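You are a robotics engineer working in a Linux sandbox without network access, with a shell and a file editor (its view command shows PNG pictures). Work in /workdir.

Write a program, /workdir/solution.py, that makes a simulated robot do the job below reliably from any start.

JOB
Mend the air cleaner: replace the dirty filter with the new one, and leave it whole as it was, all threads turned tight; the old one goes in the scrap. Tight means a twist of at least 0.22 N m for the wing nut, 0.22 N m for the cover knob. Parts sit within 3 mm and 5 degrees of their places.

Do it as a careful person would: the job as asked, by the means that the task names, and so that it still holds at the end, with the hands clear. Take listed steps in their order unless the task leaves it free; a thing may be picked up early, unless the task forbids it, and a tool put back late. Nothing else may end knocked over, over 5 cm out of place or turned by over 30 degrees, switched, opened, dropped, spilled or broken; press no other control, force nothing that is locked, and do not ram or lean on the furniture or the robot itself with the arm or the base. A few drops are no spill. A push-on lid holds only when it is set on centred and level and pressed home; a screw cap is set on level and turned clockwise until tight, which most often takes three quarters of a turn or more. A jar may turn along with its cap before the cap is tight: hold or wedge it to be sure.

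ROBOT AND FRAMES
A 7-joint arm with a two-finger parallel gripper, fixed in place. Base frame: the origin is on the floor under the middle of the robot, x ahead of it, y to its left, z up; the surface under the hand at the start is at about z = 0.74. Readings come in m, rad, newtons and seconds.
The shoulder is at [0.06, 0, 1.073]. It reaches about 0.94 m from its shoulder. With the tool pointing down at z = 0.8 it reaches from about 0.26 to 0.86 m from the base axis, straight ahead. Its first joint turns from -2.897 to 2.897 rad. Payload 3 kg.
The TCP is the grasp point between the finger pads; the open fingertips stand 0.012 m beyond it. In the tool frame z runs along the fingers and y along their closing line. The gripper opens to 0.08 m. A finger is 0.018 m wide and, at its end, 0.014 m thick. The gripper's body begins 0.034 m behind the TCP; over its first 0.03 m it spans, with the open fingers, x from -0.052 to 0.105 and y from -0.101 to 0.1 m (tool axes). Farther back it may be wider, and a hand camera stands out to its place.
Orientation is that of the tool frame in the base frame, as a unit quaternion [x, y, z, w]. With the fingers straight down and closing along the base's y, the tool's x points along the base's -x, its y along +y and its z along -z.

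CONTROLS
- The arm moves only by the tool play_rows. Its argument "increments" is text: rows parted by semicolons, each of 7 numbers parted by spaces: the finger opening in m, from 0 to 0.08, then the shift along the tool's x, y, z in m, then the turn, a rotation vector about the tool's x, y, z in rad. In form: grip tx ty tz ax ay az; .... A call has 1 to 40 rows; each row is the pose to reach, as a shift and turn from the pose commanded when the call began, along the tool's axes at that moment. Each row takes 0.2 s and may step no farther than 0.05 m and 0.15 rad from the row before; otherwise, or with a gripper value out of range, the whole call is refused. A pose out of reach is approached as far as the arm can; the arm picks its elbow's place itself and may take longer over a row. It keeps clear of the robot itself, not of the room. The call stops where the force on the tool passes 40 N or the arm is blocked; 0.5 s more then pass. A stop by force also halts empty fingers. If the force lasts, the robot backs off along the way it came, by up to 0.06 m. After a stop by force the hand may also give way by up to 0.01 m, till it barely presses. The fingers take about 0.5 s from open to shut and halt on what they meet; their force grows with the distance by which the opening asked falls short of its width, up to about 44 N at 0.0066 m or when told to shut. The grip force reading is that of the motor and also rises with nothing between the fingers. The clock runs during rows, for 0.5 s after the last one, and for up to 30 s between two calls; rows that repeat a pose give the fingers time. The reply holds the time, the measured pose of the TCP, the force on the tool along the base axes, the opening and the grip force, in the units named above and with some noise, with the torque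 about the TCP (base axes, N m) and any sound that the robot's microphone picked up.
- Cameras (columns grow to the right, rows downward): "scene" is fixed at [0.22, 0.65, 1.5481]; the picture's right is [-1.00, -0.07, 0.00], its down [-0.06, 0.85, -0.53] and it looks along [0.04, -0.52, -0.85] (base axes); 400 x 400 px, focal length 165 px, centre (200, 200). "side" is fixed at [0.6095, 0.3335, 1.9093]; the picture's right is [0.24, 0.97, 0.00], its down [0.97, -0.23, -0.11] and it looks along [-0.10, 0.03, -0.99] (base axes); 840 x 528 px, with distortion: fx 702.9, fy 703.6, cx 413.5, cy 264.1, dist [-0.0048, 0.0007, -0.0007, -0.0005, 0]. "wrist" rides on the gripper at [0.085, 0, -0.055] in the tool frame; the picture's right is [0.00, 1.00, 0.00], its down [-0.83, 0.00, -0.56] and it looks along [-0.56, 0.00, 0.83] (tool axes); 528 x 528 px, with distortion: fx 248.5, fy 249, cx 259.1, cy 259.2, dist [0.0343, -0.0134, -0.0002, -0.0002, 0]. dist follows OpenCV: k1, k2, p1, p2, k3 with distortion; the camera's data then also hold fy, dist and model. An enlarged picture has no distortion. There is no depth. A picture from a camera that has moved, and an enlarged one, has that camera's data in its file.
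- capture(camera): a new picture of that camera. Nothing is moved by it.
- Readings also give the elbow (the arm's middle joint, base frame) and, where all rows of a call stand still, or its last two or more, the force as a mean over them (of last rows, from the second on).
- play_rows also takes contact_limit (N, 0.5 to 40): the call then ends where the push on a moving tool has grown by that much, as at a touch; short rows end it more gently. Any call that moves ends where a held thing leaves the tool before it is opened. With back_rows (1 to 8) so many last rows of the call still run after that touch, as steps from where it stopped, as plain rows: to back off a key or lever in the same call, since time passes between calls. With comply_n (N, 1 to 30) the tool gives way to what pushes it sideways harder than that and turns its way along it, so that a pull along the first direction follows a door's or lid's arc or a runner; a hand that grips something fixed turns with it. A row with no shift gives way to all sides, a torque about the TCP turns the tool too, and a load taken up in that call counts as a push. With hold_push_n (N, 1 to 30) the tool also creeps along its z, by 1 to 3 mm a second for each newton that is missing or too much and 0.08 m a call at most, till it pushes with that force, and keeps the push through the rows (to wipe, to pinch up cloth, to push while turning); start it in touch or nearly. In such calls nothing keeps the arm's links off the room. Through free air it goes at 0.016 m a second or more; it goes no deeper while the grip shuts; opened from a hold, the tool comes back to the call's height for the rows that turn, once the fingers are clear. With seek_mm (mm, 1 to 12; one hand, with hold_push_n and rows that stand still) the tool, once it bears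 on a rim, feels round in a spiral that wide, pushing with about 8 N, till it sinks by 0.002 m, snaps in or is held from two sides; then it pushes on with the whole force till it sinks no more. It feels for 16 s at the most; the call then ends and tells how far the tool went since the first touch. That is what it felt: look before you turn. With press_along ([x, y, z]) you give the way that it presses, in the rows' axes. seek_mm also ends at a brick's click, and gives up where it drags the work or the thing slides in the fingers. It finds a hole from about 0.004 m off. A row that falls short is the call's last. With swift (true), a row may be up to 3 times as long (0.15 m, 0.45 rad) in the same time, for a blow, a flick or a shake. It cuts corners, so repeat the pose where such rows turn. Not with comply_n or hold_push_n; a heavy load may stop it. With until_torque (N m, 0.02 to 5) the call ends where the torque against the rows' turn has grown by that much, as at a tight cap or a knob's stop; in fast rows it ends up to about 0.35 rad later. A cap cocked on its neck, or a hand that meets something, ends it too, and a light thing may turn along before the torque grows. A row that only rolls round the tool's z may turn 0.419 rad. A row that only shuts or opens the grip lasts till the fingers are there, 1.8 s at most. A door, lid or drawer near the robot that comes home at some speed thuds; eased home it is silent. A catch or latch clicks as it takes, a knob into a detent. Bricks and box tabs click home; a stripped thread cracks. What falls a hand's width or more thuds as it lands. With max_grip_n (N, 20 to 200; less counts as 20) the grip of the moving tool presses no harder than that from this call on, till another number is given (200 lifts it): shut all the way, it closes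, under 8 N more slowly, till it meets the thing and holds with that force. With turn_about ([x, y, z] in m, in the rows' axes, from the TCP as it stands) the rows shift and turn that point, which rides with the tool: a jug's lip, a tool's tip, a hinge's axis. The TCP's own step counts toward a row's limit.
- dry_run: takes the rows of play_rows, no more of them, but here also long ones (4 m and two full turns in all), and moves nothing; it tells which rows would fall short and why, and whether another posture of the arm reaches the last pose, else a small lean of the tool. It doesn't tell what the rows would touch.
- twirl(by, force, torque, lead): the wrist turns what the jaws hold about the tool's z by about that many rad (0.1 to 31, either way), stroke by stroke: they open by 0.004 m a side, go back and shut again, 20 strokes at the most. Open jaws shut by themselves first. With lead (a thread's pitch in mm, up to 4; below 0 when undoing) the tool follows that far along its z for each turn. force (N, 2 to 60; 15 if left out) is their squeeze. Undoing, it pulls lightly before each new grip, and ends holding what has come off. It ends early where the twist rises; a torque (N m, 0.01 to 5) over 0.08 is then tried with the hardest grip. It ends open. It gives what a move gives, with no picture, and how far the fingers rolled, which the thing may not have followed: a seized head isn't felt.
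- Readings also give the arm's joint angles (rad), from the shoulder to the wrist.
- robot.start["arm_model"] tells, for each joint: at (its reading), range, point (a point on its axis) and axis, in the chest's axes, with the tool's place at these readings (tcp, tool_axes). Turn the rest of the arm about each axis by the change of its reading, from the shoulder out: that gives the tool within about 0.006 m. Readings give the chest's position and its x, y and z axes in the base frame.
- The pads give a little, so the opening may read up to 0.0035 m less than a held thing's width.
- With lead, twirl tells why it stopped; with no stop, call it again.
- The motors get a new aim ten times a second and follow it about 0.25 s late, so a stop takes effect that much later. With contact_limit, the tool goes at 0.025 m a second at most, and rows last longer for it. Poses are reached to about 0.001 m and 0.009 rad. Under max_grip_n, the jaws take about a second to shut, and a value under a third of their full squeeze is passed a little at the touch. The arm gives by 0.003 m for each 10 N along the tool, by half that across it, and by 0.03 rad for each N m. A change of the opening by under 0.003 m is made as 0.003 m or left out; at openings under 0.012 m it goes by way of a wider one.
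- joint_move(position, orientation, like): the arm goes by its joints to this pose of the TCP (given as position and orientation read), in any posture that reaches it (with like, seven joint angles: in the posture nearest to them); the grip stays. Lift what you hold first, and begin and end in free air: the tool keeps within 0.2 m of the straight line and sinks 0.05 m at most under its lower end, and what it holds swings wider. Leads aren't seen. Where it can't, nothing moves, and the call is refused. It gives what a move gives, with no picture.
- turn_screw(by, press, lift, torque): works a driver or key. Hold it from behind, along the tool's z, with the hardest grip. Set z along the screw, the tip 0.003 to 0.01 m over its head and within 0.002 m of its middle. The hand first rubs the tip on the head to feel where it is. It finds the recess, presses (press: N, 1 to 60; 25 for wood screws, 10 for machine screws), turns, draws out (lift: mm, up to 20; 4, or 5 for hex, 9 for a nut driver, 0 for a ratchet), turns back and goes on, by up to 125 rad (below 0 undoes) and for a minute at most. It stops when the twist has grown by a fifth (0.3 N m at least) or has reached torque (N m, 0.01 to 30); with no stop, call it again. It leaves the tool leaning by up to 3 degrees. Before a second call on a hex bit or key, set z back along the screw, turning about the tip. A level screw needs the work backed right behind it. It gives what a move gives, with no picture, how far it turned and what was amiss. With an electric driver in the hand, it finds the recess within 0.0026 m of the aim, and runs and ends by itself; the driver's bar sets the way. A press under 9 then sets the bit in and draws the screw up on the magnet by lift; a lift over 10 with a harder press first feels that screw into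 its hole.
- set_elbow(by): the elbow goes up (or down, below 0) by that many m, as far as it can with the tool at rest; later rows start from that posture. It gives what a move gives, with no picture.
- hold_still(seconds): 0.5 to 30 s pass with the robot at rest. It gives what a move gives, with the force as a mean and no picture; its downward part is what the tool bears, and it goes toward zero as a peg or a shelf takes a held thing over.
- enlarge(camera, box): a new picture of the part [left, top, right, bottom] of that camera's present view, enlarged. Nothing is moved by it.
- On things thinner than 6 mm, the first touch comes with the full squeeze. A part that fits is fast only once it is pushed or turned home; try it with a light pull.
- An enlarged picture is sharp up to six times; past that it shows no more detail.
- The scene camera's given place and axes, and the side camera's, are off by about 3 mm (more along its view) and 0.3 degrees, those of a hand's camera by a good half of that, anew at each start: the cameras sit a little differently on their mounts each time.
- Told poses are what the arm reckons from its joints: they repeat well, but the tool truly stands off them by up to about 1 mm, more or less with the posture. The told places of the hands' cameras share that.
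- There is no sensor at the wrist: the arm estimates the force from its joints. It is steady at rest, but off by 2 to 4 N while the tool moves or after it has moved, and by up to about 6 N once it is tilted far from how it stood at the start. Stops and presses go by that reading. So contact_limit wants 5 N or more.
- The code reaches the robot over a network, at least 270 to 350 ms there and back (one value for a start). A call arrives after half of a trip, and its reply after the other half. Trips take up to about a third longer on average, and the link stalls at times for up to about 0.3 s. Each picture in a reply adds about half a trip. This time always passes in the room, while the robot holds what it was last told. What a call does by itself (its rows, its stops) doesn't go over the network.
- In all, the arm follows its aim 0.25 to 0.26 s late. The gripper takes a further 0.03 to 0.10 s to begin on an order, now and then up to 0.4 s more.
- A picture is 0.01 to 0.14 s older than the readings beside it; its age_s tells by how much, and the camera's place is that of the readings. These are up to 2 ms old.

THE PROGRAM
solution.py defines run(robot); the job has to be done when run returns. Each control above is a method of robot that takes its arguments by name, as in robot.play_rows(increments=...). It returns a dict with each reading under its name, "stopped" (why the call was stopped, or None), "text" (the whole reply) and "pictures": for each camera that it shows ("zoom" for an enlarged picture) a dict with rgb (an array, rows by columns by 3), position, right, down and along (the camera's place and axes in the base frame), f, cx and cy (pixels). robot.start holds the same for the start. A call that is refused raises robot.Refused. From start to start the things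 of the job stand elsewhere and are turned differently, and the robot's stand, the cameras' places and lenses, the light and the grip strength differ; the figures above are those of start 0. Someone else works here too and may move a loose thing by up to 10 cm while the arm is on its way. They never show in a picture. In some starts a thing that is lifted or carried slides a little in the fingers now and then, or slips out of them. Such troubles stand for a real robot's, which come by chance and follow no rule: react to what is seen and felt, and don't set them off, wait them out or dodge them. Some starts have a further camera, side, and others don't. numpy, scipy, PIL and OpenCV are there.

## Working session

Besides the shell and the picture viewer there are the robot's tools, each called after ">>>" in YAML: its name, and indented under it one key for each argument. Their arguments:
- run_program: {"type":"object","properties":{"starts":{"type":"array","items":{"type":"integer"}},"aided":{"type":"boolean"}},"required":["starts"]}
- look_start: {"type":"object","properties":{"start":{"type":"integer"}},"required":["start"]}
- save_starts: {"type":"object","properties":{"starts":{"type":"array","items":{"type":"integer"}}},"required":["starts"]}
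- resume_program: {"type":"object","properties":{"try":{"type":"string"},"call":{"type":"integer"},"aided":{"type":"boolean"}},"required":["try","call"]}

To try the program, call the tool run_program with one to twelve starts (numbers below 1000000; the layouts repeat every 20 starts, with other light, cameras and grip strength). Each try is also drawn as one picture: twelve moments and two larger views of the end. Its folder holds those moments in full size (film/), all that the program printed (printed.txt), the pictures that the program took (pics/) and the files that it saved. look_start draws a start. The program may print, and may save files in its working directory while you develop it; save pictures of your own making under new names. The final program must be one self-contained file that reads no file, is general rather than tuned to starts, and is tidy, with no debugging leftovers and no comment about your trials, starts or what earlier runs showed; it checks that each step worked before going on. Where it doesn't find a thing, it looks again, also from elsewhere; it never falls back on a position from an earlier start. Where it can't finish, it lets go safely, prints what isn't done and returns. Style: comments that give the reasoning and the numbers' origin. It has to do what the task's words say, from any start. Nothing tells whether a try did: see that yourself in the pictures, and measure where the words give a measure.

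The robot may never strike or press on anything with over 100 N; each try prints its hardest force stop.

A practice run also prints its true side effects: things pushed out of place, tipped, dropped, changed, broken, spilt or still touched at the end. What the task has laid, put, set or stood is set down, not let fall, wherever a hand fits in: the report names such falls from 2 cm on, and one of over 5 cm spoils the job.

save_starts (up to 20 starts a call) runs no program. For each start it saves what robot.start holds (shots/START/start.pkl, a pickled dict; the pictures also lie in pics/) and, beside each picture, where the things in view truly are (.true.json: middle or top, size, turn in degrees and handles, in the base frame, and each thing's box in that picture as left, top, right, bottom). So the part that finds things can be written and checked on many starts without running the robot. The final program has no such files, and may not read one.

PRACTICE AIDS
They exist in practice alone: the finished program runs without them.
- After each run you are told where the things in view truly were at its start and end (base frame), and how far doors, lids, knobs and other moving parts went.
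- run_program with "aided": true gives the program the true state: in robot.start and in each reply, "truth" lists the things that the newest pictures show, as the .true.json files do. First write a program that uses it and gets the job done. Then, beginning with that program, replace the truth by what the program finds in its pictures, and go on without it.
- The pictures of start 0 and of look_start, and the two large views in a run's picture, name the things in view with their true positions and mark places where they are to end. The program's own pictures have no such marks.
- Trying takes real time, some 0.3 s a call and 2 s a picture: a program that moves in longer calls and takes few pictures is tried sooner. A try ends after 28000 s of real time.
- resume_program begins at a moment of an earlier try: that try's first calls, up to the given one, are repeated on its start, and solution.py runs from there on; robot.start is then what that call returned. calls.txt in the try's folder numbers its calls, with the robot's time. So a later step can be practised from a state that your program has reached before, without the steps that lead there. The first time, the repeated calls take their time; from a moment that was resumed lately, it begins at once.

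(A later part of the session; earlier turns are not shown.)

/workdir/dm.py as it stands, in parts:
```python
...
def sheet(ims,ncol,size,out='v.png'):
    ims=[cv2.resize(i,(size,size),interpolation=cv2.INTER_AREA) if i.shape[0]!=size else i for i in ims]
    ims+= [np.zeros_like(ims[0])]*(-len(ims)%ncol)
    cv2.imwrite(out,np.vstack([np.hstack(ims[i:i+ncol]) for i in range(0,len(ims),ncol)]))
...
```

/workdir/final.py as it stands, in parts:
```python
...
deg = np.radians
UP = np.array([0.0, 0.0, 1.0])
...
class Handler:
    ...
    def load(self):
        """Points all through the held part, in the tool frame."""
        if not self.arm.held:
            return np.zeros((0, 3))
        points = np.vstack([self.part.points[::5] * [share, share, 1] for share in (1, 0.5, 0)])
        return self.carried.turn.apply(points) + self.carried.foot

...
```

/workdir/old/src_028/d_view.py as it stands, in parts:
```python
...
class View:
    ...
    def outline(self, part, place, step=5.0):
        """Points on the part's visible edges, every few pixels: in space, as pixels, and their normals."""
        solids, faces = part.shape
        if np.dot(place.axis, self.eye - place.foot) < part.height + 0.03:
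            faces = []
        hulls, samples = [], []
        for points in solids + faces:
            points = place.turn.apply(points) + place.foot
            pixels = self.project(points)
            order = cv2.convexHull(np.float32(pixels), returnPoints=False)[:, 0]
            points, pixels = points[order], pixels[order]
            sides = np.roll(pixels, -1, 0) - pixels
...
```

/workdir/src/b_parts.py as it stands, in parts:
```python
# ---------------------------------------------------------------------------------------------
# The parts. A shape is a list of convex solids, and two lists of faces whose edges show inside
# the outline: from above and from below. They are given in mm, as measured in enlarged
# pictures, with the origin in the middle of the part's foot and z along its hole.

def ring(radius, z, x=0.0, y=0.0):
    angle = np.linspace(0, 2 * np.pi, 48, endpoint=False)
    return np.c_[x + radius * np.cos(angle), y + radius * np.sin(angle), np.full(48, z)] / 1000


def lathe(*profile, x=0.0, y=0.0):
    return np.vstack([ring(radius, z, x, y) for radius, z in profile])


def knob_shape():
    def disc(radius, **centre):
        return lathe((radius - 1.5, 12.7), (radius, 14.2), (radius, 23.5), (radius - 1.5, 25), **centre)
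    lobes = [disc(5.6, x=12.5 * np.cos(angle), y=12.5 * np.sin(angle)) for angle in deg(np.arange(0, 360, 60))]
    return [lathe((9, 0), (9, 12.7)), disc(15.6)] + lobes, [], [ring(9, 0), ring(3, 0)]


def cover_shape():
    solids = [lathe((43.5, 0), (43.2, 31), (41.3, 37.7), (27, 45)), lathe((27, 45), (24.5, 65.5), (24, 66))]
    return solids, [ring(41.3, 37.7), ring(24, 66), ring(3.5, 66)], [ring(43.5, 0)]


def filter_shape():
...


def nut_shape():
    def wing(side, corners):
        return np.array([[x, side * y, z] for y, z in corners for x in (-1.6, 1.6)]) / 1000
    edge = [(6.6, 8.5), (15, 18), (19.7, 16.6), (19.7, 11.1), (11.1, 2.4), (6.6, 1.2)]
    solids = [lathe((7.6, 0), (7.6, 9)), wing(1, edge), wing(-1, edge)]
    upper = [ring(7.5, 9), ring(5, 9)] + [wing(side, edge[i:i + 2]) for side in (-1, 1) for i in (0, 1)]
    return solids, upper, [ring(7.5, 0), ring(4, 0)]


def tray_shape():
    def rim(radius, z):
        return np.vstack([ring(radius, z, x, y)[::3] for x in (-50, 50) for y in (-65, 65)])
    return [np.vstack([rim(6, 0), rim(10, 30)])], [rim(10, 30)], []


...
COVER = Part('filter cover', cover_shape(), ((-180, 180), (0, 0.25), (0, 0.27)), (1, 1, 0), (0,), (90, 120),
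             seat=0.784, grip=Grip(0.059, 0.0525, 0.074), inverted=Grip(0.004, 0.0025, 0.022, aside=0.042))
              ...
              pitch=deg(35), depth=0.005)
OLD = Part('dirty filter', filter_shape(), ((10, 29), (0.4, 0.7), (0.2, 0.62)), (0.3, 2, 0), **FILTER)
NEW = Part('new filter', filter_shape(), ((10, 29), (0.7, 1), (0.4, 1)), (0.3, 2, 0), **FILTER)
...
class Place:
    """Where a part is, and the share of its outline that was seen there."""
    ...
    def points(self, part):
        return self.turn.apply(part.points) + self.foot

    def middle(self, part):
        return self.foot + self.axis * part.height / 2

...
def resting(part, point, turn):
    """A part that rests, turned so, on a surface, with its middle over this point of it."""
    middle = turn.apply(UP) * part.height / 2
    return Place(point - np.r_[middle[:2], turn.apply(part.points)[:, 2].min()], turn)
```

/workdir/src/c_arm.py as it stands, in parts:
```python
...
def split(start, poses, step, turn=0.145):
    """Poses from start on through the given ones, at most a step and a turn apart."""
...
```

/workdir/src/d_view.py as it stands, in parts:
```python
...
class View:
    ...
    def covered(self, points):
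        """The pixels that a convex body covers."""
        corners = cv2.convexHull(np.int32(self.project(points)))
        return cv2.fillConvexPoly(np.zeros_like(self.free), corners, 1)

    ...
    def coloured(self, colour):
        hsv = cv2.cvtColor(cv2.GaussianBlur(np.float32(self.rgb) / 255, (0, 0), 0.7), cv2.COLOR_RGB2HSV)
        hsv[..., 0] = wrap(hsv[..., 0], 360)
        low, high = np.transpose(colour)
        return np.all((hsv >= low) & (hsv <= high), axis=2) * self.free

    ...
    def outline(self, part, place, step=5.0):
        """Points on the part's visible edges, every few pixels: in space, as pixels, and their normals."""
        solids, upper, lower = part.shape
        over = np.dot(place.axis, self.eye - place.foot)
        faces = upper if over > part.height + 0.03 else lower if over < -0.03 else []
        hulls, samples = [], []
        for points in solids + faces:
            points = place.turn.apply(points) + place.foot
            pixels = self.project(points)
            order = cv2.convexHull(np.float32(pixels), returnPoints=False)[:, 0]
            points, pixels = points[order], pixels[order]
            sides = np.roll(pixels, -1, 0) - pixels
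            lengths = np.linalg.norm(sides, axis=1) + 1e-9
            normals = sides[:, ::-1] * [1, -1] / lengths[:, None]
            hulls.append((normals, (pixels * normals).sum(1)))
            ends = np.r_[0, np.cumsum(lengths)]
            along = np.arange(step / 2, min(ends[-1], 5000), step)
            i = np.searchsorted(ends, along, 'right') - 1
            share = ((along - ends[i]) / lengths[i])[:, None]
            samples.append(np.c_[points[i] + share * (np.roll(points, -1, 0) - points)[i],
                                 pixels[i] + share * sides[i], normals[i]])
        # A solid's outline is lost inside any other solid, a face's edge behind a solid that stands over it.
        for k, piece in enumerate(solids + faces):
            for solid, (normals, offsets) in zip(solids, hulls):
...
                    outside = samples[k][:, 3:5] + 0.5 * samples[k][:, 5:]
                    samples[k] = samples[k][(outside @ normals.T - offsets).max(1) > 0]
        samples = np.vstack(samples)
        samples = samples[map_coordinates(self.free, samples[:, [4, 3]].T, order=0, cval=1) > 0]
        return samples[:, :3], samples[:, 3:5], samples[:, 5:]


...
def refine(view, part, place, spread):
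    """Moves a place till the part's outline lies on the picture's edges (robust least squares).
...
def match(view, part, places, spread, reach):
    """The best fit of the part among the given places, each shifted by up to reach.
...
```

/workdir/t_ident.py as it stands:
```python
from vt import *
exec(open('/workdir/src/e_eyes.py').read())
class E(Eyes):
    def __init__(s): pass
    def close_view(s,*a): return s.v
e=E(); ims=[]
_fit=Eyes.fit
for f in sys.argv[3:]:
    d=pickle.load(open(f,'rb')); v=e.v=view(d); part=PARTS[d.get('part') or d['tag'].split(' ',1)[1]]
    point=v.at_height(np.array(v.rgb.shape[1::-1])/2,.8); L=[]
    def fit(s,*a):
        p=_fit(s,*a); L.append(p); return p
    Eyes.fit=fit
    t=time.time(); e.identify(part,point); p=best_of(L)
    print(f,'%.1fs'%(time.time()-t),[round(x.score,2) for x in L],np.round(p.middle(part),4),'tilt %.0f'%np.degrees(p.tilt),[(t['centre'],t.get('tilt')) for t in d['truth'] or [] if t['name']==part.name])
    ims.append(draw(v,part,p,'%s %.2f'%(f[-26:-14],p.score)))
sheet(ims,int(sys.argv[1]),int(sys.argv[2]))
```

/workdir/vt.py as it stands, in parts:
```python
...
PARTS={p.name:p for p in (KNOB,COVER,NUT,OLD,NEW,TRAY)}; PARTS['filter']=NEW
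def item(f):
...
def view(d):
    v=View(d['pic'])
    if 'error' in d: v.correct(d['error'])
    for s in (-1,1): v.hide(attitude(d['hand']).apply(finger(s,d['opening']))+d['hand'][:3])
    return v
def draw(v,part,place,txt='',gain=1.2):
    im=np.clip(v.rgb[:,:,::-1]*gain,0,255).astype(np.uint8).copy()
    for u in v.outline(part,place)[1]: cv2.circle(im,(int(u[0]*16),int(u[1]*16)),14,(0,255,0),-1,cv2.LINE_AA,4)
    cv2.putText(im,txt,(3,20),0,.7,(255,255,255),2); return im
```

View /workdir/v.png

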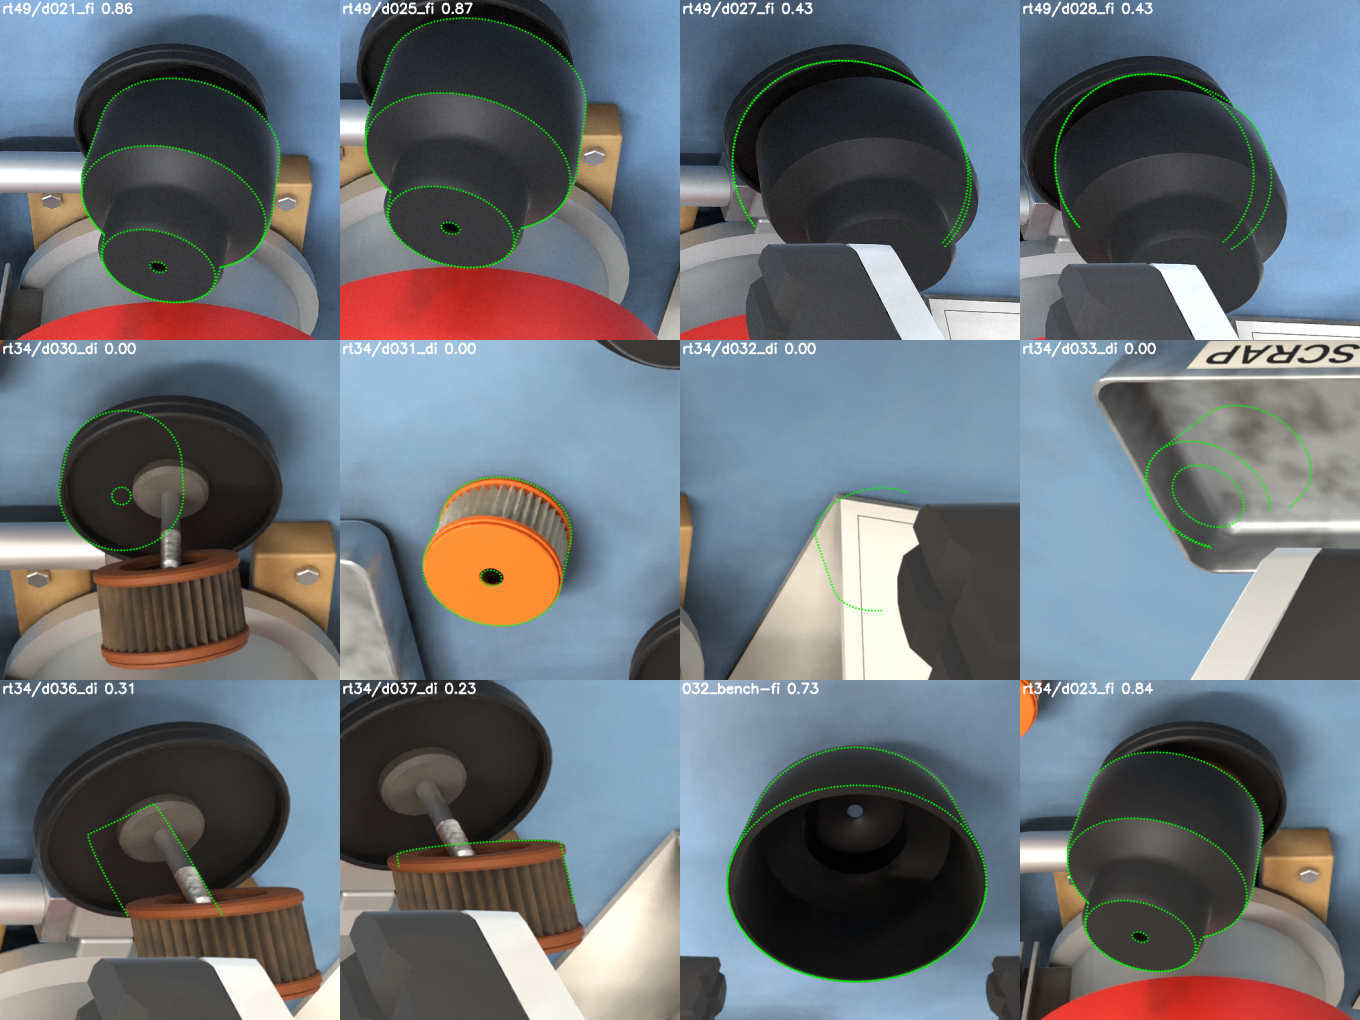

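```bash
cd /workdir && sed -i 's/point=v.at_height(np.array(v.rgb.shape\[1::-1\])\/2,.8); L=\[\]/point=np.array(eval(os.environ["P"])) if "P" in os.environ else v.at_height(np.array(v.rgb.shape[1::-1])\/2,.8); L=[]/; s/^from vt import \*/from vt import *\nimport os/; s/\[round(x.score,2) for x in L\]/[round(float(x.score),2) for x in L]/' t_ident.py && grep CAL runs/027_start34/printed.txt; P="[.49,.61,.84]" python3 t_ident.py 4 340 runs/027_start34/d03[067]* ; python3 - <<'E'
from vt import *
for f,box in (('runs/027_start34/d030_dirty-filter.pkl',(190,400,350,460)),('runs/027_start34/d036_dirty-filter.pkl',(230,370,470,420)),('runs/027_start34/d031_dirty-filter.pkl',(200,235,310,265))):
    d=pickle.load(open(f,'rb')); im=d['pic']['rgb']; s=im.shape[0]/528
    x0,y0,x1,y1=[int(b*s) for b in box]
    hsv=cv2.cvtColor(cv2.GaussianBlur(np.float32(im)/255,(0,0),4),cv2.COLOR_RGB2HSV)[y0:y1,x0:x1].reshape(-1,3)
    print(im.shape,np.round(np.percentile(hsv,[5,50,95],axis=0),2).tolist())
E
```

```text
CAL [0.4776 0.6186 0.85  ] [ 0.2 -0.   0.2 -2.9  1.5  1. ]
runs/027_start34/d030_dirty-filter.pkl 0.8s [0.43, 0.44, 0.65] [0.5338 0.6673 0.7927] tilt 31 [([0.479, 0.621, 0.842], 46)]
runs/027_start34/d036_dirty-filter.pkl 0.7s [0.01, 0.06, 0.18] [0.4813 0.6247 0.8374] tilt 135 [([0.479, 0.621, 0.842], 46)]
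runs/027_start34/d037_dirty-filter.pkl 0.7s [0.06, 0.04, 0.15] [0.4779 0.5954 0.8592] tilt 46 [([0.479, 0.621, 0.842], 46)]
(528, 528, 3) [[28.3, 0.31, 0.22], [29.04, 0.36, 0.26], [29.62, 0.41, 0.29]]
(528, 528, 3) [[25.27, 0.33, 0.23], [29.2, 0.36, 0.29], [29.95, 0.46, 0.34]]
(528, 528, 3) [[20.95, 0.16, 0.38], [38.98, 0.21, 0.46], [44.24, 0.52, 0.53]]
```

View /workdir/v.png

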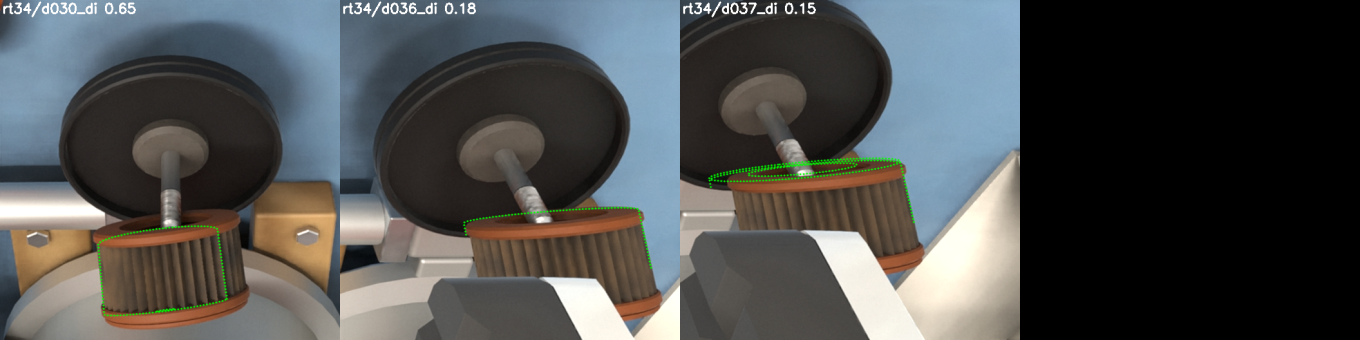

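```bash
cd /workdir && cat > t_y.py <<'E'
from vt import *
d=pickle.load(open('runs/027_start34/d030_dirty-filter.pkl','rb')); v=view(d); ims=[]
for way in (30,45,60):
    t=Rot.from_euler('ZY',deg([way,46])); p=Place(np.array([.479,.621,.842])-t.apply(UP)*.016,t)
    q=match(v,OLD,[p],[.01,.01,.015,.15,.15,.15],.02); print(q.score,q.middle(OLD),np.degrees(q.tilt))
    ims.append(draw(v,OLD,q,'',1.5)[250:,100:440])
m=v.coloured(((10,33),(.3,.7),(.15,.62))); ims.append(cv2.cvtColor(np.uint8(m*255),cv2.COLOR_GRAY2BGR)[250:,100:440])
cv2.imwrite('v.png',cv2.resize(np.vstack([np.hstack(ims[:2]),np.hstack(ims[2:])]),None,fx=1.7,fy=1.7))
E
python3 t_y.py
```

```text
0.3152687944763589 [0.48888047 0.61172265 0.84151134] 45.16794235735232
0.5460865831613969 [0.48047208 0.62117209 0.84078393] 48.23849829622149
0.49442933718206394 [0.47487102 0.61512495 0.84708882] 46.119339856270244
```

View /workdir/v.png

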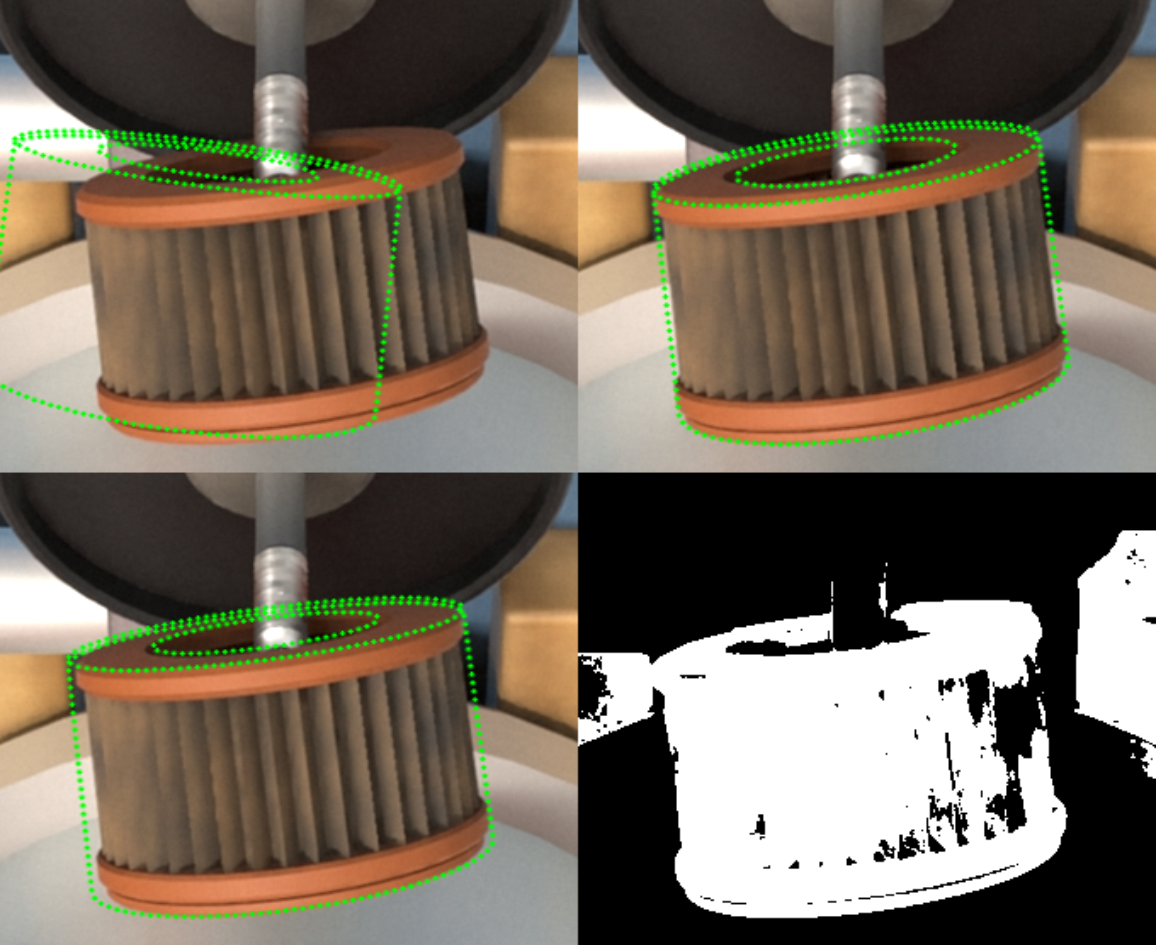

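```bash
cd /workdir && cat t_match.py && python3 - <<'E'
import glob,collections,re
c=collections.Counter(re.sub(r'd\d+_','',f.split('/')[-1]) for f in glob.glob('runs/02[0-8]*/d*.pkl')); print(c)
E
```

```text
from vt import *
from collections import defaultdict
CE=pickle.load(open('camerr.pkl','rb')); rng=np.random.default_rng(0); S=defaultdict(list); bad=[]
for f in sorted(glob.glob('runs/02[01]_start*/d*_*-*.pkl')):
    d=item(f)
    if not d or d['t']['tilt']>20: continue
    d['error']=CE[f.split('/')[1]]; v=view(d); part=d['part']; P=d['place']; t0=time.time()
    held=d['kind']=='held'; r=.004 if held else .012
    foot=P.foot+np.r_[rng.uniform(-r,r,2),rng.uniform(-.002,.002)*held]
    got=match(v,part,standing(part,foot),[.003,.003,.003 if held else .001,.05,.05,.1],r*1.5)
    e=np.r_[(got.foot-P.foot)*1000,np.degrees(got.tilt)-d['t']['tilt'],np.degrees(wrap(got.yaw-P.yaw,np.pi)) if part is NUT else 0,got.score,time.time()-t0]
    S[part.name,d['kind']].append(e)
    if np.abs(e[:3]).max()>2 or abs(e[3])>3 or abs(e[4])>3 or got.score<.5: print(f,e.round(2)); bad.append(draw(v,part,got,f[14:30]))
for k in sorted(S): E=np.array(S[k]); print(k,len(E),'rms',np.sqrt((E[:,:5]**2).mean(0)).round(1),'score',E[:,5].min().round(2),E[:,5].mean().round(2),'t',E[:,6].max().round(2))
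for f in sorted(glob.glob('runs/02[01]_start*/d*survey.pkl'))[:4]:
    d=pickle.load(open(f,'rb')); v=view(d); t=[t for t in d['truth'] if t['name']=='scrap tray'][0]
    got=match(v,TRAY,standing(TRAY,np.r_[t['centre'][:2],.74]+[.03,.02,0]),[.005,.005,.001,.001,.001,.1],.1)
    print(got.score,(got.foot[:2]-t['centre'][:2]).round(4),np.degrees(got.yaw)-t['yaw']); bad.append(cv2.resize(draw(v,TRAY,got)[220:400,40:220],(528,528)))
sheet(bad[-18:],6,260)
Counter({'cover-knob.pkl': 163, 'wide.pkl': 95, 'wing-nut.pkl': 78, 'filter-cover.pkl': 78, 'dirty-filter.pkl': 50, 'new-filter.pkl': 45, 'held-filter-cover.pkl': 21, 'scrap-tray.pkl': 19, 'seated-cover-knob.pkl': 18, 'held-cover-knob.pkl': 18, 'held-wing-nut.pkl': 17, 'bench-filter-cover.pkl': 15, 'survey.pkl': 12, 'seated-wing-nut.pkl': 12, 'bench-wing-nut.pkl': 12, 'bench-cover-knob.pkl': 11, 'seated-filter-cover.pkl': 11, 'held-dirty-filter.pkl': 10, 'start.pkl': 7, 'seated-dirty-filter.pkl': 6, 'bench-filter.pkl': 6, 'bench-dirty-filter.pkl': 5, 'seated-filter.pkl': 5, 'held-filter.pkl': 5, 'slipped.pkl': 3})
```

```bash
cd /workdir && cat > ed.py <<'E'
def sub(f, pairs):
    s=open(f).read()
    for a,b in pairs:
        assert s.count(a)==1,(f,a,s.count(a))
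        s=s.replace(a,b)
    open(f,'w').write(s)
E
python3 t_match.py | tail -19 > t_before.txt; cat t_before.txt; python3 - <<'E'
from ed import sub
sub('src/b_parts.py',[
("""# The parts. A shape is a list of convex solids, and two lists of faces whose edges show inside
# the outline: from above and from below. They are given in mm, as measured in enlarged
# pictures, with the origin in the middle of the part's foot and z along its hole.
""","""# The parts. A shape is a list of convex solids and a list of faces whose edges show inside the
# outline. They are given in mm, as measured in enlarged pictures, with the origin in the
# middle of the part's foot and z along its hole.
"""),
("lobes, [], [ring(9, 0), ring(3, 0)]","lobes, [ring(8.7, 0), ring(3, 0)]"),
("ring(3.5, 66)], [ring(43.5, 0)]","ring(3.5, 66), ring(42.8, 0)]"),
("""    return [lathe((28, 0.7), (28, 31))], [ring(4.25, 32.5)], [ring(28, 0), ring(16, 0)]""",
"""    solids = [lathe((28, 0.3), (28, 3)), lathe((26.5, 3), (26.5, 27)), lathe((28, 27), (28, 30), (27, 32))]
    return solids, [ring(4.25, 32.5), ring(28, 26.9), ring(16, 0), ring(28, 3.1)]"""),
("""    upper = [ring(7.5, 9), ring(5, 9)] + [wing(side, edge[i:i + 2]) for side in (-1, 1) for i in (0, 1)]
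    return solids, upper, [ring(7.5, 0), ring(4, 0)]""",
"""    backs = [wing(side, edge[i:i + 2]) for side in (-1, 1) for i in (0, 1)]
    return solids, backs + [ring(7.5, 9), ring(5, 9), ring(7.3, 0), ring(4, 0)]"""),
("[rim(10, 30)], []","[rim(10, 30)]"),
])
sub('src/d_view.py',[
("""        solids, upper, lower = part.shape
        over = np.dot(place.axis, self.eye - place.foot)
        faces = upper if over > part.height + 0.03 else lower if over < -0.03 else []
""","""        solids, faces = part.shape
"""),
("""        # A solid's outline is lost inside any other solid, a face's edge behind a solid that stands over it.
        for k, piece in enumerate(solids + faces):
            for solid, (normals, offsets) in zip(solids, hulls):
                if solid is not piece and (k < len(solids) or over > 0 and solid[:, 2].min() > piece[:, 2].max()):
""","""        # A solid's outline is lost inside any other solid, a face's edge behind a solid on the camera's side of it.
        levels = [(piece[:, 2].min() + piece[:, 2].max()) / 2 for piece in solids + faces]
        eye_level = np.dot(place.axis, self.eye - place.foot)
        for k, level in enumerate(levels):
            for j, (normals, offsets) in enumerate(hulls[:len(solids)]):
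                if j != k and (k < len(solids) or (levels[j] - level) * (eye_level - level) > 0):
"""),
])
E
python3 t_match.py | tail -22; python3 t_y.py
```

```text
('cover knob', 'bench') 11 rms [0.4 0.5 0.2 0.3 0. ] score 0.82 0.83 t 0.2
('cover knob', 'held') 18 rms [0.7 0.6 0.2 0.7 0. ] score 0.68 0.76 t 0.19
('cover knob', 'seated') 18 rms [0.7 0.6 0.7 0.5 0. ] score 0.74 0.78 t 0.22
('dirty filter', 'bench') 5 rms [0.4 0.2 1.8 0.5 0. ] score 0.89 0.9 t 0.13
('dirty filter', 'held') 10 rms [0.7 0.4 1.  0.5 0. ] score 0.75 0.78 t 0.13
('dirty filter', 'seated') 5 rms [0.4 0.4 0.7 0.3 0. ] score 0.92 0.92 t 0.13
('filter cover', 'bench') 14 rms [0.5 0.3 0.2 0.3 0. ] score 0.8 0.82 t 0.14
('filter cover', 'held') 18 rms [0.3 0.4 0.4 0.4 0. ] score 0.79 0.85 t 0.13
('filter cover', 'seated') 11 rms [0.5 0.5 0.2 0.3 0. ] score 0.77 0.79 t 0.14
('new filter', 'bench') 6 rms [2.9 1.  0.6 0.6 0. ] score 0.11 0.82 t 0.13
('new filter', 'held') 5 rms [0.7 0.5 0.5 0.2 0. ] score 0.78 0.79 t 0.13
('new filter', 'seated') 5 rms [0.8 0.4 1.3 0.3 0. ] score 0.9 0.91 t 0.12
('wing nut', 'bench') 12 rms [ 0.4  2.1  0.3  1.1 15.6] score 0.24 0.76 t 0.23
('wing nut', 'held') 17 rms [0.6 0.7 0.5 1.4 1.3] score 0.54 0.73 t 0.23
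('wing nut', 'seated') 12 rms [0.4 0.3 0.3 0.6 0.4] score 0.75 0.76 t 0.25
0.69194617218245 [-0.0005 -0.0015] 89.9439007465156
0.46547852443355653 [-0.0122  0.0056] 93.23910447143572
0.5789953743774473 [-0.0091  0.0016] 96.13646782986183
0.48439184302493965 [-0.0118  0.0027] 97.22136900412892
runs/021_start7/d013_held-wing-nut.pkl [-0.77 -0.83  1.19  3.13  2.2   0.55  0.21]
runs/021_start7/d020_bench-filter.pkl [9.26 1.71 0.99 0.42 0.   0.34 0.11]
runs/021_start7/d024_seated-filter.pkl [0.12 0.24 2.46 0.24 0.   0.85 0.12]
('cover knob', 'bench') 11 rms [0.4 0.5 0.2 0.3 0. ] score 0.82 0.83 t 0.21
('cover knob', 'held') 18 rms [0.7 0.6 0.2 0.7 0. ] score 0.68 0.76 t 0.2
('cover knob', 'seated') 18 rms [0.7 0.6 0.7 0.5 0. ] score 0.74 0.78 t 0.25
('dirty filter', 'bench') 5 rms [0.4 0.2 0.4 0.4 0. ] score 0.86 0.88 t 0.14
('dirty filter', 'held') 10 rms [0.7 0.4 0.8 0.3 0. ] score 0.76 0.81 t 0.13
('dirty filter', 'seated') 5 rms [0.5 0.4 1.7 0.3 0. ] score 0.87 0.88 t 0.13
('filter cover', 'bench') 14 rms [0.5 0.3 0.2 0.3 0. ] score 0.8 0.82 t 0.2
('filter cover', 'held') 18 rms [0.3 0.4 0.4 0.4 0. ] score 0.79 0.85 t 0.19
('filter cover', 'seated') 11 rms [0.5 0.5 0.2 0.3 0. ] score 0.77 0.79 t 0.17
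('new filter', 'bench') 6 rms [3.8 0.8 0.6 0.3 0. ] score 0.34 0.81 t 0.13
('new filter', 'held') 5 rms [0.8 0.5 0.7 0.7 0. ] score 0.72 0.8 t 0.16
('new filter', 'seated') 5 rms [0.9 0.4 2.4 0.2 0. ] score 0.84 0.84 t 0.2
('wing nut', 'bench') 12 rms [0.5 0.9 0.3 0.9 9. ] score 0.25 0.77 t 0.31
('wing nut', 'held') 17 rms [0.7 0.6 0.5 1.4 1.8] score 0.55 0.74 t 0.37
('wing nut', 'seated') 12 rms [0.4 0.3 0.3 0.6 0.4] score 0.77 0.78 t 0.42
0.69194617218245 [-0.0005 -0.0015] 89.9439007465156
0.46547852443355653 [-0.0122  0.0056] 93.23910447143572
0.5789953743774473 [-0.0091  0.0016] 96.13646782986183
0.48439184302493965 [-0.0118  0.0027] 97.22136900412892
0.3354713676207248 [0.48727734 0.59906577 0.84818611] 45.50391585029663
0.6001705317959513 [0.48431458 0.62491959 0.83727529] 48.07035837374695
0.5970581460385409 [0.48418905 0.62470329 0.83744981] 48.03220914862363
```

View /workdir/v.png

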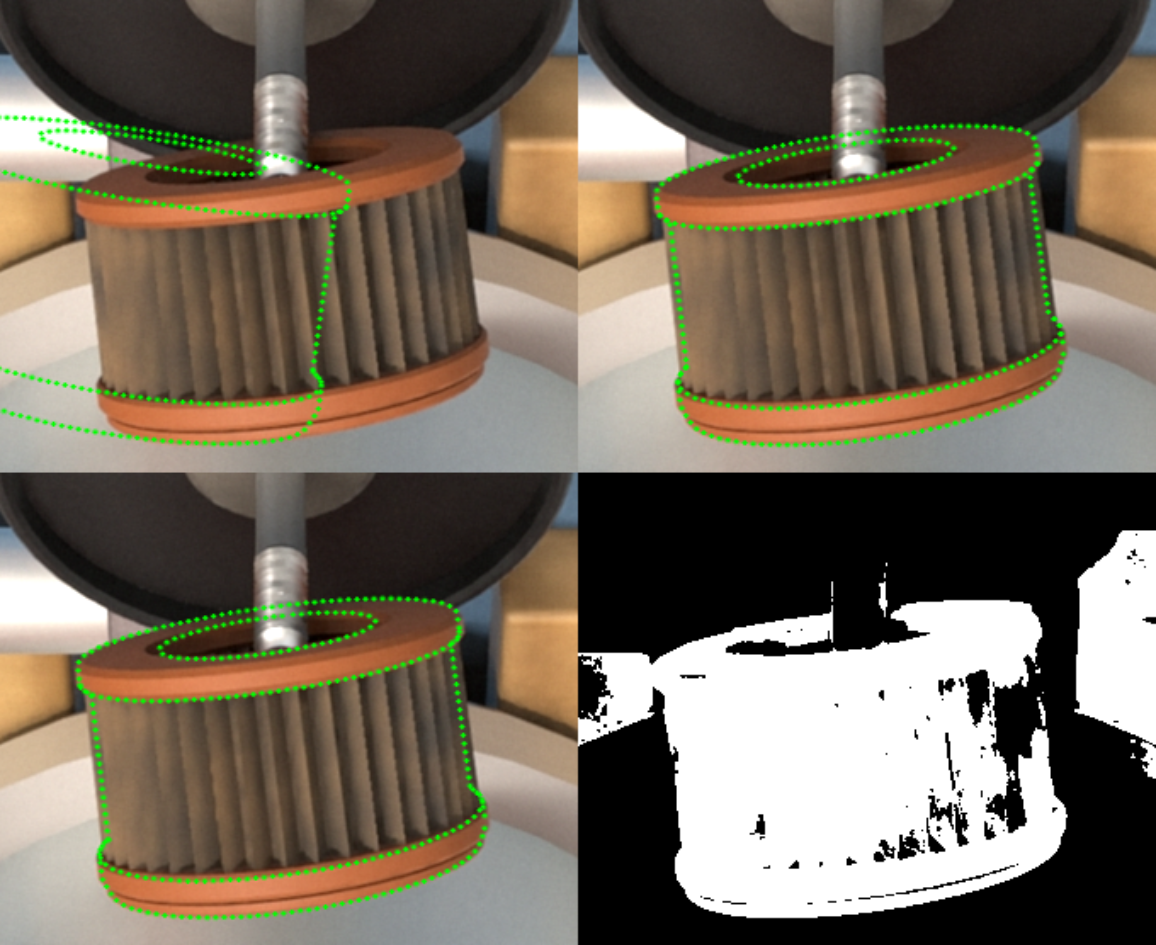

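```bash
cd /workdir && cat > tune4.py <<'E'
from vt import *
CE=pickle.load(open('camerr.pkl','rb')); D=[]
for f in sorted(glob.glob('runs/02[01]_start*/d*filter.pkl')):
    d=item(f)
    if not d or d['t']['tilt']>20 or 'start7/d020' in f: continue
    d['error']=CE[f.split('/')[1]]; D.append((view(d),d['part'],d['place'],d['kind'],1,d['t']))
d=pickle.load(open('runs/027_start34/d030_dirty-filter.pkl','rb')); t=Rot.from_euler('ZY',deg([47,47]))
D.append((view(d),OLD,Place(np.array([.480,.6215,.841])-t.apply(UP)*.016,t),'side',6,{}))
def ev(p,show=False):
    z0,z1,rp,z2,z3,rt,z4,rh,ru,rb=p
    sh=[lathe((rb,z0),(28,z0+.8),(28,z1)),lathe((rp,z1),(rp,z2)),lathe((28,z2),(28,z3),(rt,z4))],[ring(rh,z4+.01),ring(28,z2-.1),ring(ru,z0-.01),ring(28,z1+.1)]
    OLD.shape=NEW.shape=sh; S=W=0; E={}
    for v,part,P,kind,w,t in D:
        g=refine(v,part,P,[.003]*3+[.05]*3); S+=w*g.score; W+=w; E.setdefault((part.name,kind),[]).append(np.r_[(g.foot-P.foot)*1000,g.score])
    if show:
        for k,e in E.items(): print(k,np.mean(e,0).round(2),np.std(e,0).round(2))
    return S/W
p=np.array([0,3,27.2,27,30,27,32,4.25,16,27.6]); best=ev(p,True)
for step in (.6,.3,.3):
    for i in range(1,len(p)):
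        for s in (step,-step):
            while True:
                q=p.copy(); q[i]+=s; e=ev(q)
                if e>best+1e-4: p,best=q,e
                else: break
    print(p.round(2),best,flush=True)
ev(p,True); print([ (k,t.get('foot_top_z')) for _,_,_,k,_,t in D[:8]])
E
timeout 560 python3 tune4.py
```

```text
('dirty filter', 'seated') [0.14 0.33 1.73 0.88] [0.44 0.3  0.18 0.  ]
('dirty filter', 'held') [0.15 0.1  0.52 0.81] [0.69 0.42 0.66 0.04]
('dirty filter', 'bench') [-0.23  0.1  -0.26  0.87] [0.31 0.19 0.34 0.01]
('new filter', 'bench') [0.26 0.05 0.47 0.9 ] [0.71 0.37 0.28 0.01]
('new filter', 'held') [0.56 0.19 0.75 0.81] [0.55 0.46 0.17 0.01]
('new filter', 'seated') [0.51 0.08 2.4  0.85] [0.72 0.39 0.22 0.  ]
('dirty filter', 'side') [ 3.73  0.83 -1.84  0.65] [0. 0. 0. 0.]
[ 0.    3.6  27.2  26.4  30.   27.   32.    4.25 17.2  27.  ] 0.843928460610889
[ 0.    3.6  27.2  26.4  30.   27.   32.    4.55 17.5  27.  ] 0.8479537187713158
[ 0.    3.6  27.2  26.4  29.7  27.   32.    4.55 17.5  26.4 ] 0.850159211585952
('dirty filter', 'seated') [0.17 0.31 1.97 0.87] [0.44 0.31 0.19 0.  ]
('dirty filter', 'held') [0.16 0.12 0.54 0.83] [0.69 0.43 0.66 0.06]
('dirty filter', 'bench') [-0.2   0.09  0.02  0.93] [0.3  0.18 0.33 0.01]
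('new filter', 'bench') [0.27 0.02 0.75 0.85] [0.71 0.38 0.28 0.01]
('new filter', 'held') [0.57 0.16 0.75 0.8 ] [0.55 0.45 0.18 0.01]
('new filter', 'seated') [0.53 0.05 2.68 0.85] [0.71 0.42 0.24 0.  ]
('dirty filter', 'side') [ 2.8   0.02 -1.12  0.84] [0. 0. 0. 0.]
[('seated', [0.784, 0.816]), ('held', [0.784, 0.816]), ('held', [0.794, 0.826]), ('bench', [0.744, 0.776]), ('bench', [0.74, 0.772]), ('held', [0.868, 0.901]), ('seated', [0.784, 0.816]), ('seated', [0.784, 0.816])]
```

```bash
cd /workdir && python3 - <<'E'
from ed import sub
sub('src/b_parts.py',[
("""    solids = [lathe((28, 0.3), (28, 3)), lathe((26.5, 3), (26.5, 27)), lathe((28, 27), (28, 30), (27, 32))]
    return solids, [ring(4.25, 32.5), ring(28, 26.9), ring(16, 0), ring(28, 3.1)]""",
"""    solids = [lathe((27, 0), (28.2, 1), (28.2, 3.6)), lathe((27.3, 3.6), (27.3, 26.4)),
              lathe((28.2, 26.4), (28.2, 29.8), (27.1, 32))]
    return solids, [ring(4.5, 32), ring(28.2, 26.4), ring(17.5, 0), ring(28.2, 3.6)]"""),
("((10, 29), (0.4, 0.7), (0.2, 0.62))","((10, 32), (0.3, 0.7), (0.15, 0.62))"),
])
E
cat > t_col.py <<'E'
from vt import *
from collections import defaultdict
S=defaultdict(list)
for f in sorted(glob.glob('runs/02[678]*/d*.pkl')):
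    d=pickle.load(open(f,'rb'))
    if d.get('score',0)<.62 or not PARTS[d['part']].colour: continue
    v=view(d); part=PARTS[d['part']]; P=Place(d['foot'],Rot.from_quat(d['quat']))
    c=v.covered(P.points(part)); inside=c*v.free; band=(cv2.dilate(c,np.ones((25,25)))-cv2.dilate(c,np.ones((7,7))))*v.free
    m=v.coloured(part.colour); o=v.coloured({OLD:NEW,NEW:OLD}.get(part,part).colour)
    S[part.name].append([(m*inside).sum()/inside.sum(),(m*band).sum()/band.sum(),(o*inside).sum()/inside.sum()])
for k,e in S.items(): print(k,len(e),np.percentile(e,[0,5,50,95,100],axis=0).T.round(2).tolist())
E
python3 t_col.py
```

```text
cover knob 162 [[0.38, 0.74, 0.91, 0.93, 0.94], [0.0, 0.0, 0.0, 0.0, 0.01], [0.38, 0.74, 0.91, 0.93, 0.94]]
new filter 43 [[0.56, 0.65, 0.79, 0.95, 0.95], [0.0, 0.0, 0.0, 0.0, 0.0], [0.0, 0.0, 0.02, 0.05, 0.05]]
scrap tray 19 [[0.48, 0.52, 0.71, 0.84, 0.85], [0.0, 0.0, 0.0, 0.02, 0.02], [0.48, 0.52, 0.71, 0.84, 0.85]]
filter cover 67 [[0.64, 0.71, 0.88, 0.97, 0.97], [0.0, 0.0, 0.11, 0.35, 0.45], [0.64, 0.71, 0.88, 0.97, 0.97]]
dirty filter 38 [[0.21, 0.52, 0.88, 0.96, 0.97], [0.0, 0.0, 0.0, 0.0, 0.0], [0.0, 0.0, 0.0, 0.0, 0.0]]
```

```bash
cd /workdir && P="[.478,.619,.84]" python3 t_ident.py 4 340 runs/027_start34/d03[067]* ; python3 t_ident.py 4 340 runs/028_start49/d02[15]* runs/021_start11/d032* runs/026_start34/d023*;  python3 t_match.py | tail -22 | head -18
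```

```text
runs/027_start34/d030_dirty-filter.pkl 1.4s [0.35, 0.35, 0.81] [0.4825 0.6232 0.839 ] tilt 47 [([0.479, 0.621, 0.842], 46)]
runs/027_start34/d036_dirty-filter.pkl 1.2s [0.07, 0.09, 0.15] [0.4893 0.691  0.7925] tilt 41 [([0.479, 0.621, 0.842], 46)]
runs/027_start34/d037_dirty-filter.pkl 1.2s [0.14, 0.09, 0.21] [0.4883 0.6897 0.7905] tilt 49 [([0.479, 0.621, 0.842], 46)]
runs/028_start49/d021_filter-cover.pkl 1.7s [0.39, 0.38, 0.86] [0.4424 0.5155 0.8294] tilt 12 []
runs/028_start49/d025_filter-cover.pkl 1.7s [0.29, 0.3, 0.87] [0.4425 0.5156 0.8293] tilt 12 []
runs/021_start11/d032_bench-filter-cover.pkl 2.1s [0.52, 0.4, 0.34] [0.3624 0.3814 0.7748] tilt 177 [([0.365, 0.382, 0.773], 180)]
runs/026_start34/d023_filter-cover.pkl 1.6s [0.3, 0.35, 0.84] [0.4905 0.6094 0.8267] tilt 12 [([0.488, 0.608, 0.828], 12)]
runs/021_start2/d024_held-wing-nut.pkl [-0.47 -0.43 -0.    0.07  3.49  0.8   0.19]
runs/021_start7/d013_held-wing-nut.pkl [-0.77 -0.83  1.19  3.13  2.2   0.55  0.2 ]
runs/021_start7/d020_bench-filter.pkl [9.21 1.59 0.26 0.68 0.   0.36 0.11]
('cover knob', 'bench') 11 rms [0.4 0.5 0.2 0.3 0. ] score 0.82 0.83 t 0.18
('cover knob', 'held') 18 rms [0.7 0.6 0.2 0.7 0. ] score 0.68 0.76 t 0.18
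('cover knob', 'seated') 18 rms [0.7 0.6 0.7 0.5 0. ] score 0.74 0.78 t 0.19
('dirty filter', 'bench') 5 rms [0.5 0.3 1.1 0.3 0. ] score 0.9 0.92 t 0.12
('dirty filter', 'held') 10 rms [0.7 0.4 0.7 0.2 0. ] score 0.76 0.82 t 0.11
('dirty filter', 'seated') 5 rms [0.4 0.4 0.9 0.1 0. ] score 0.87 0.88 t 0.12
('filter cover', 'bench') 14 rms [0.5 0.3 0.2 0.3 0. ] score 0.8 0.82 t 0.12
('filter cover', 'held') 18 rms [0.3 0.4 0.4 0.4 0. ] score 0.79 0.85 t 0.12
('filter cover', 'seated') 11 rms [0.5 0.5 0.2 0.3 0. ] score 0.77 0.79 t 0.12
('new filter', 'bench') 6 rms [3.8 0.7 0.4 0.4 0. ] score 0.36 0.78 t 0.12
('new filter', 'held') 5 rms [0.6 0.5 0.2 0.5 0. ] score 0.77 0.8 t 0.12
('new filter', 'seated') 5 rms [0.8 0.4 1.6 0.2 0. ] score 0.84 0.85 t 0.12
('wing nut', 'bench') 12 rms [0.5 0.9 0.3 0.9 9. ] score 0.25 0.77 t 0.22
('wing nut', 'held') 17 rms [0.7 0.6 0.5 1.4 1.8] score 0.55 0.74 t 0.21
('wing nut', 'seated') 12 rms [0.4 0.3 0.3 0.6 0.4] score 0.77 0.78 t 0.21
```

```bash
cd /workdir && cat > t_y.py <<'E'
from vt import *
d=pickle.load(open('runs/021_start11/d032_bench-filter-cover.pkl','rb')); d['error']=pickle.load(open('camerr.pkl','rb'))['021_start11']; v=view(d); ims=[]
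S,F=COVER.shape
for r in (43.2,42,41.5,41,40.5):
    COVER.shape=S,F[:-1]+[ring(r,0)]
    p=resting(COVER,np.array([.365,.382,.74]),Rot.from_euler('y',np.pi))
    q=match(v,COVER,[p],[.004]*3+[.05]*3,.01); print(r,q.score,q.middle(COVER),np.degrees(q.tilt))
    ims.append(draw(v,COVER,q,'',2.5))
sheet(ims[2:4],2,600)
E
python3 t_y.py
```

```text
43.2 0.7238502011087519 [0.36440631 0.38153933 0.77211945] 179.40281069451603
42 0.574684645989592 [0.36460111 0.3806265  0.77312977] 177.33468710396153
41.5 0.6112251431802833 [0.36477027 0.38046074 0.77337996] 177.74796528222214
41 0.6851705514176087 [0.36453114 0.3815223  0.77226419] 178.8470845303448
40.5 0.6399561983459578 [0.36460253 0.38108807 0.77246015] 178.78054019687394
```

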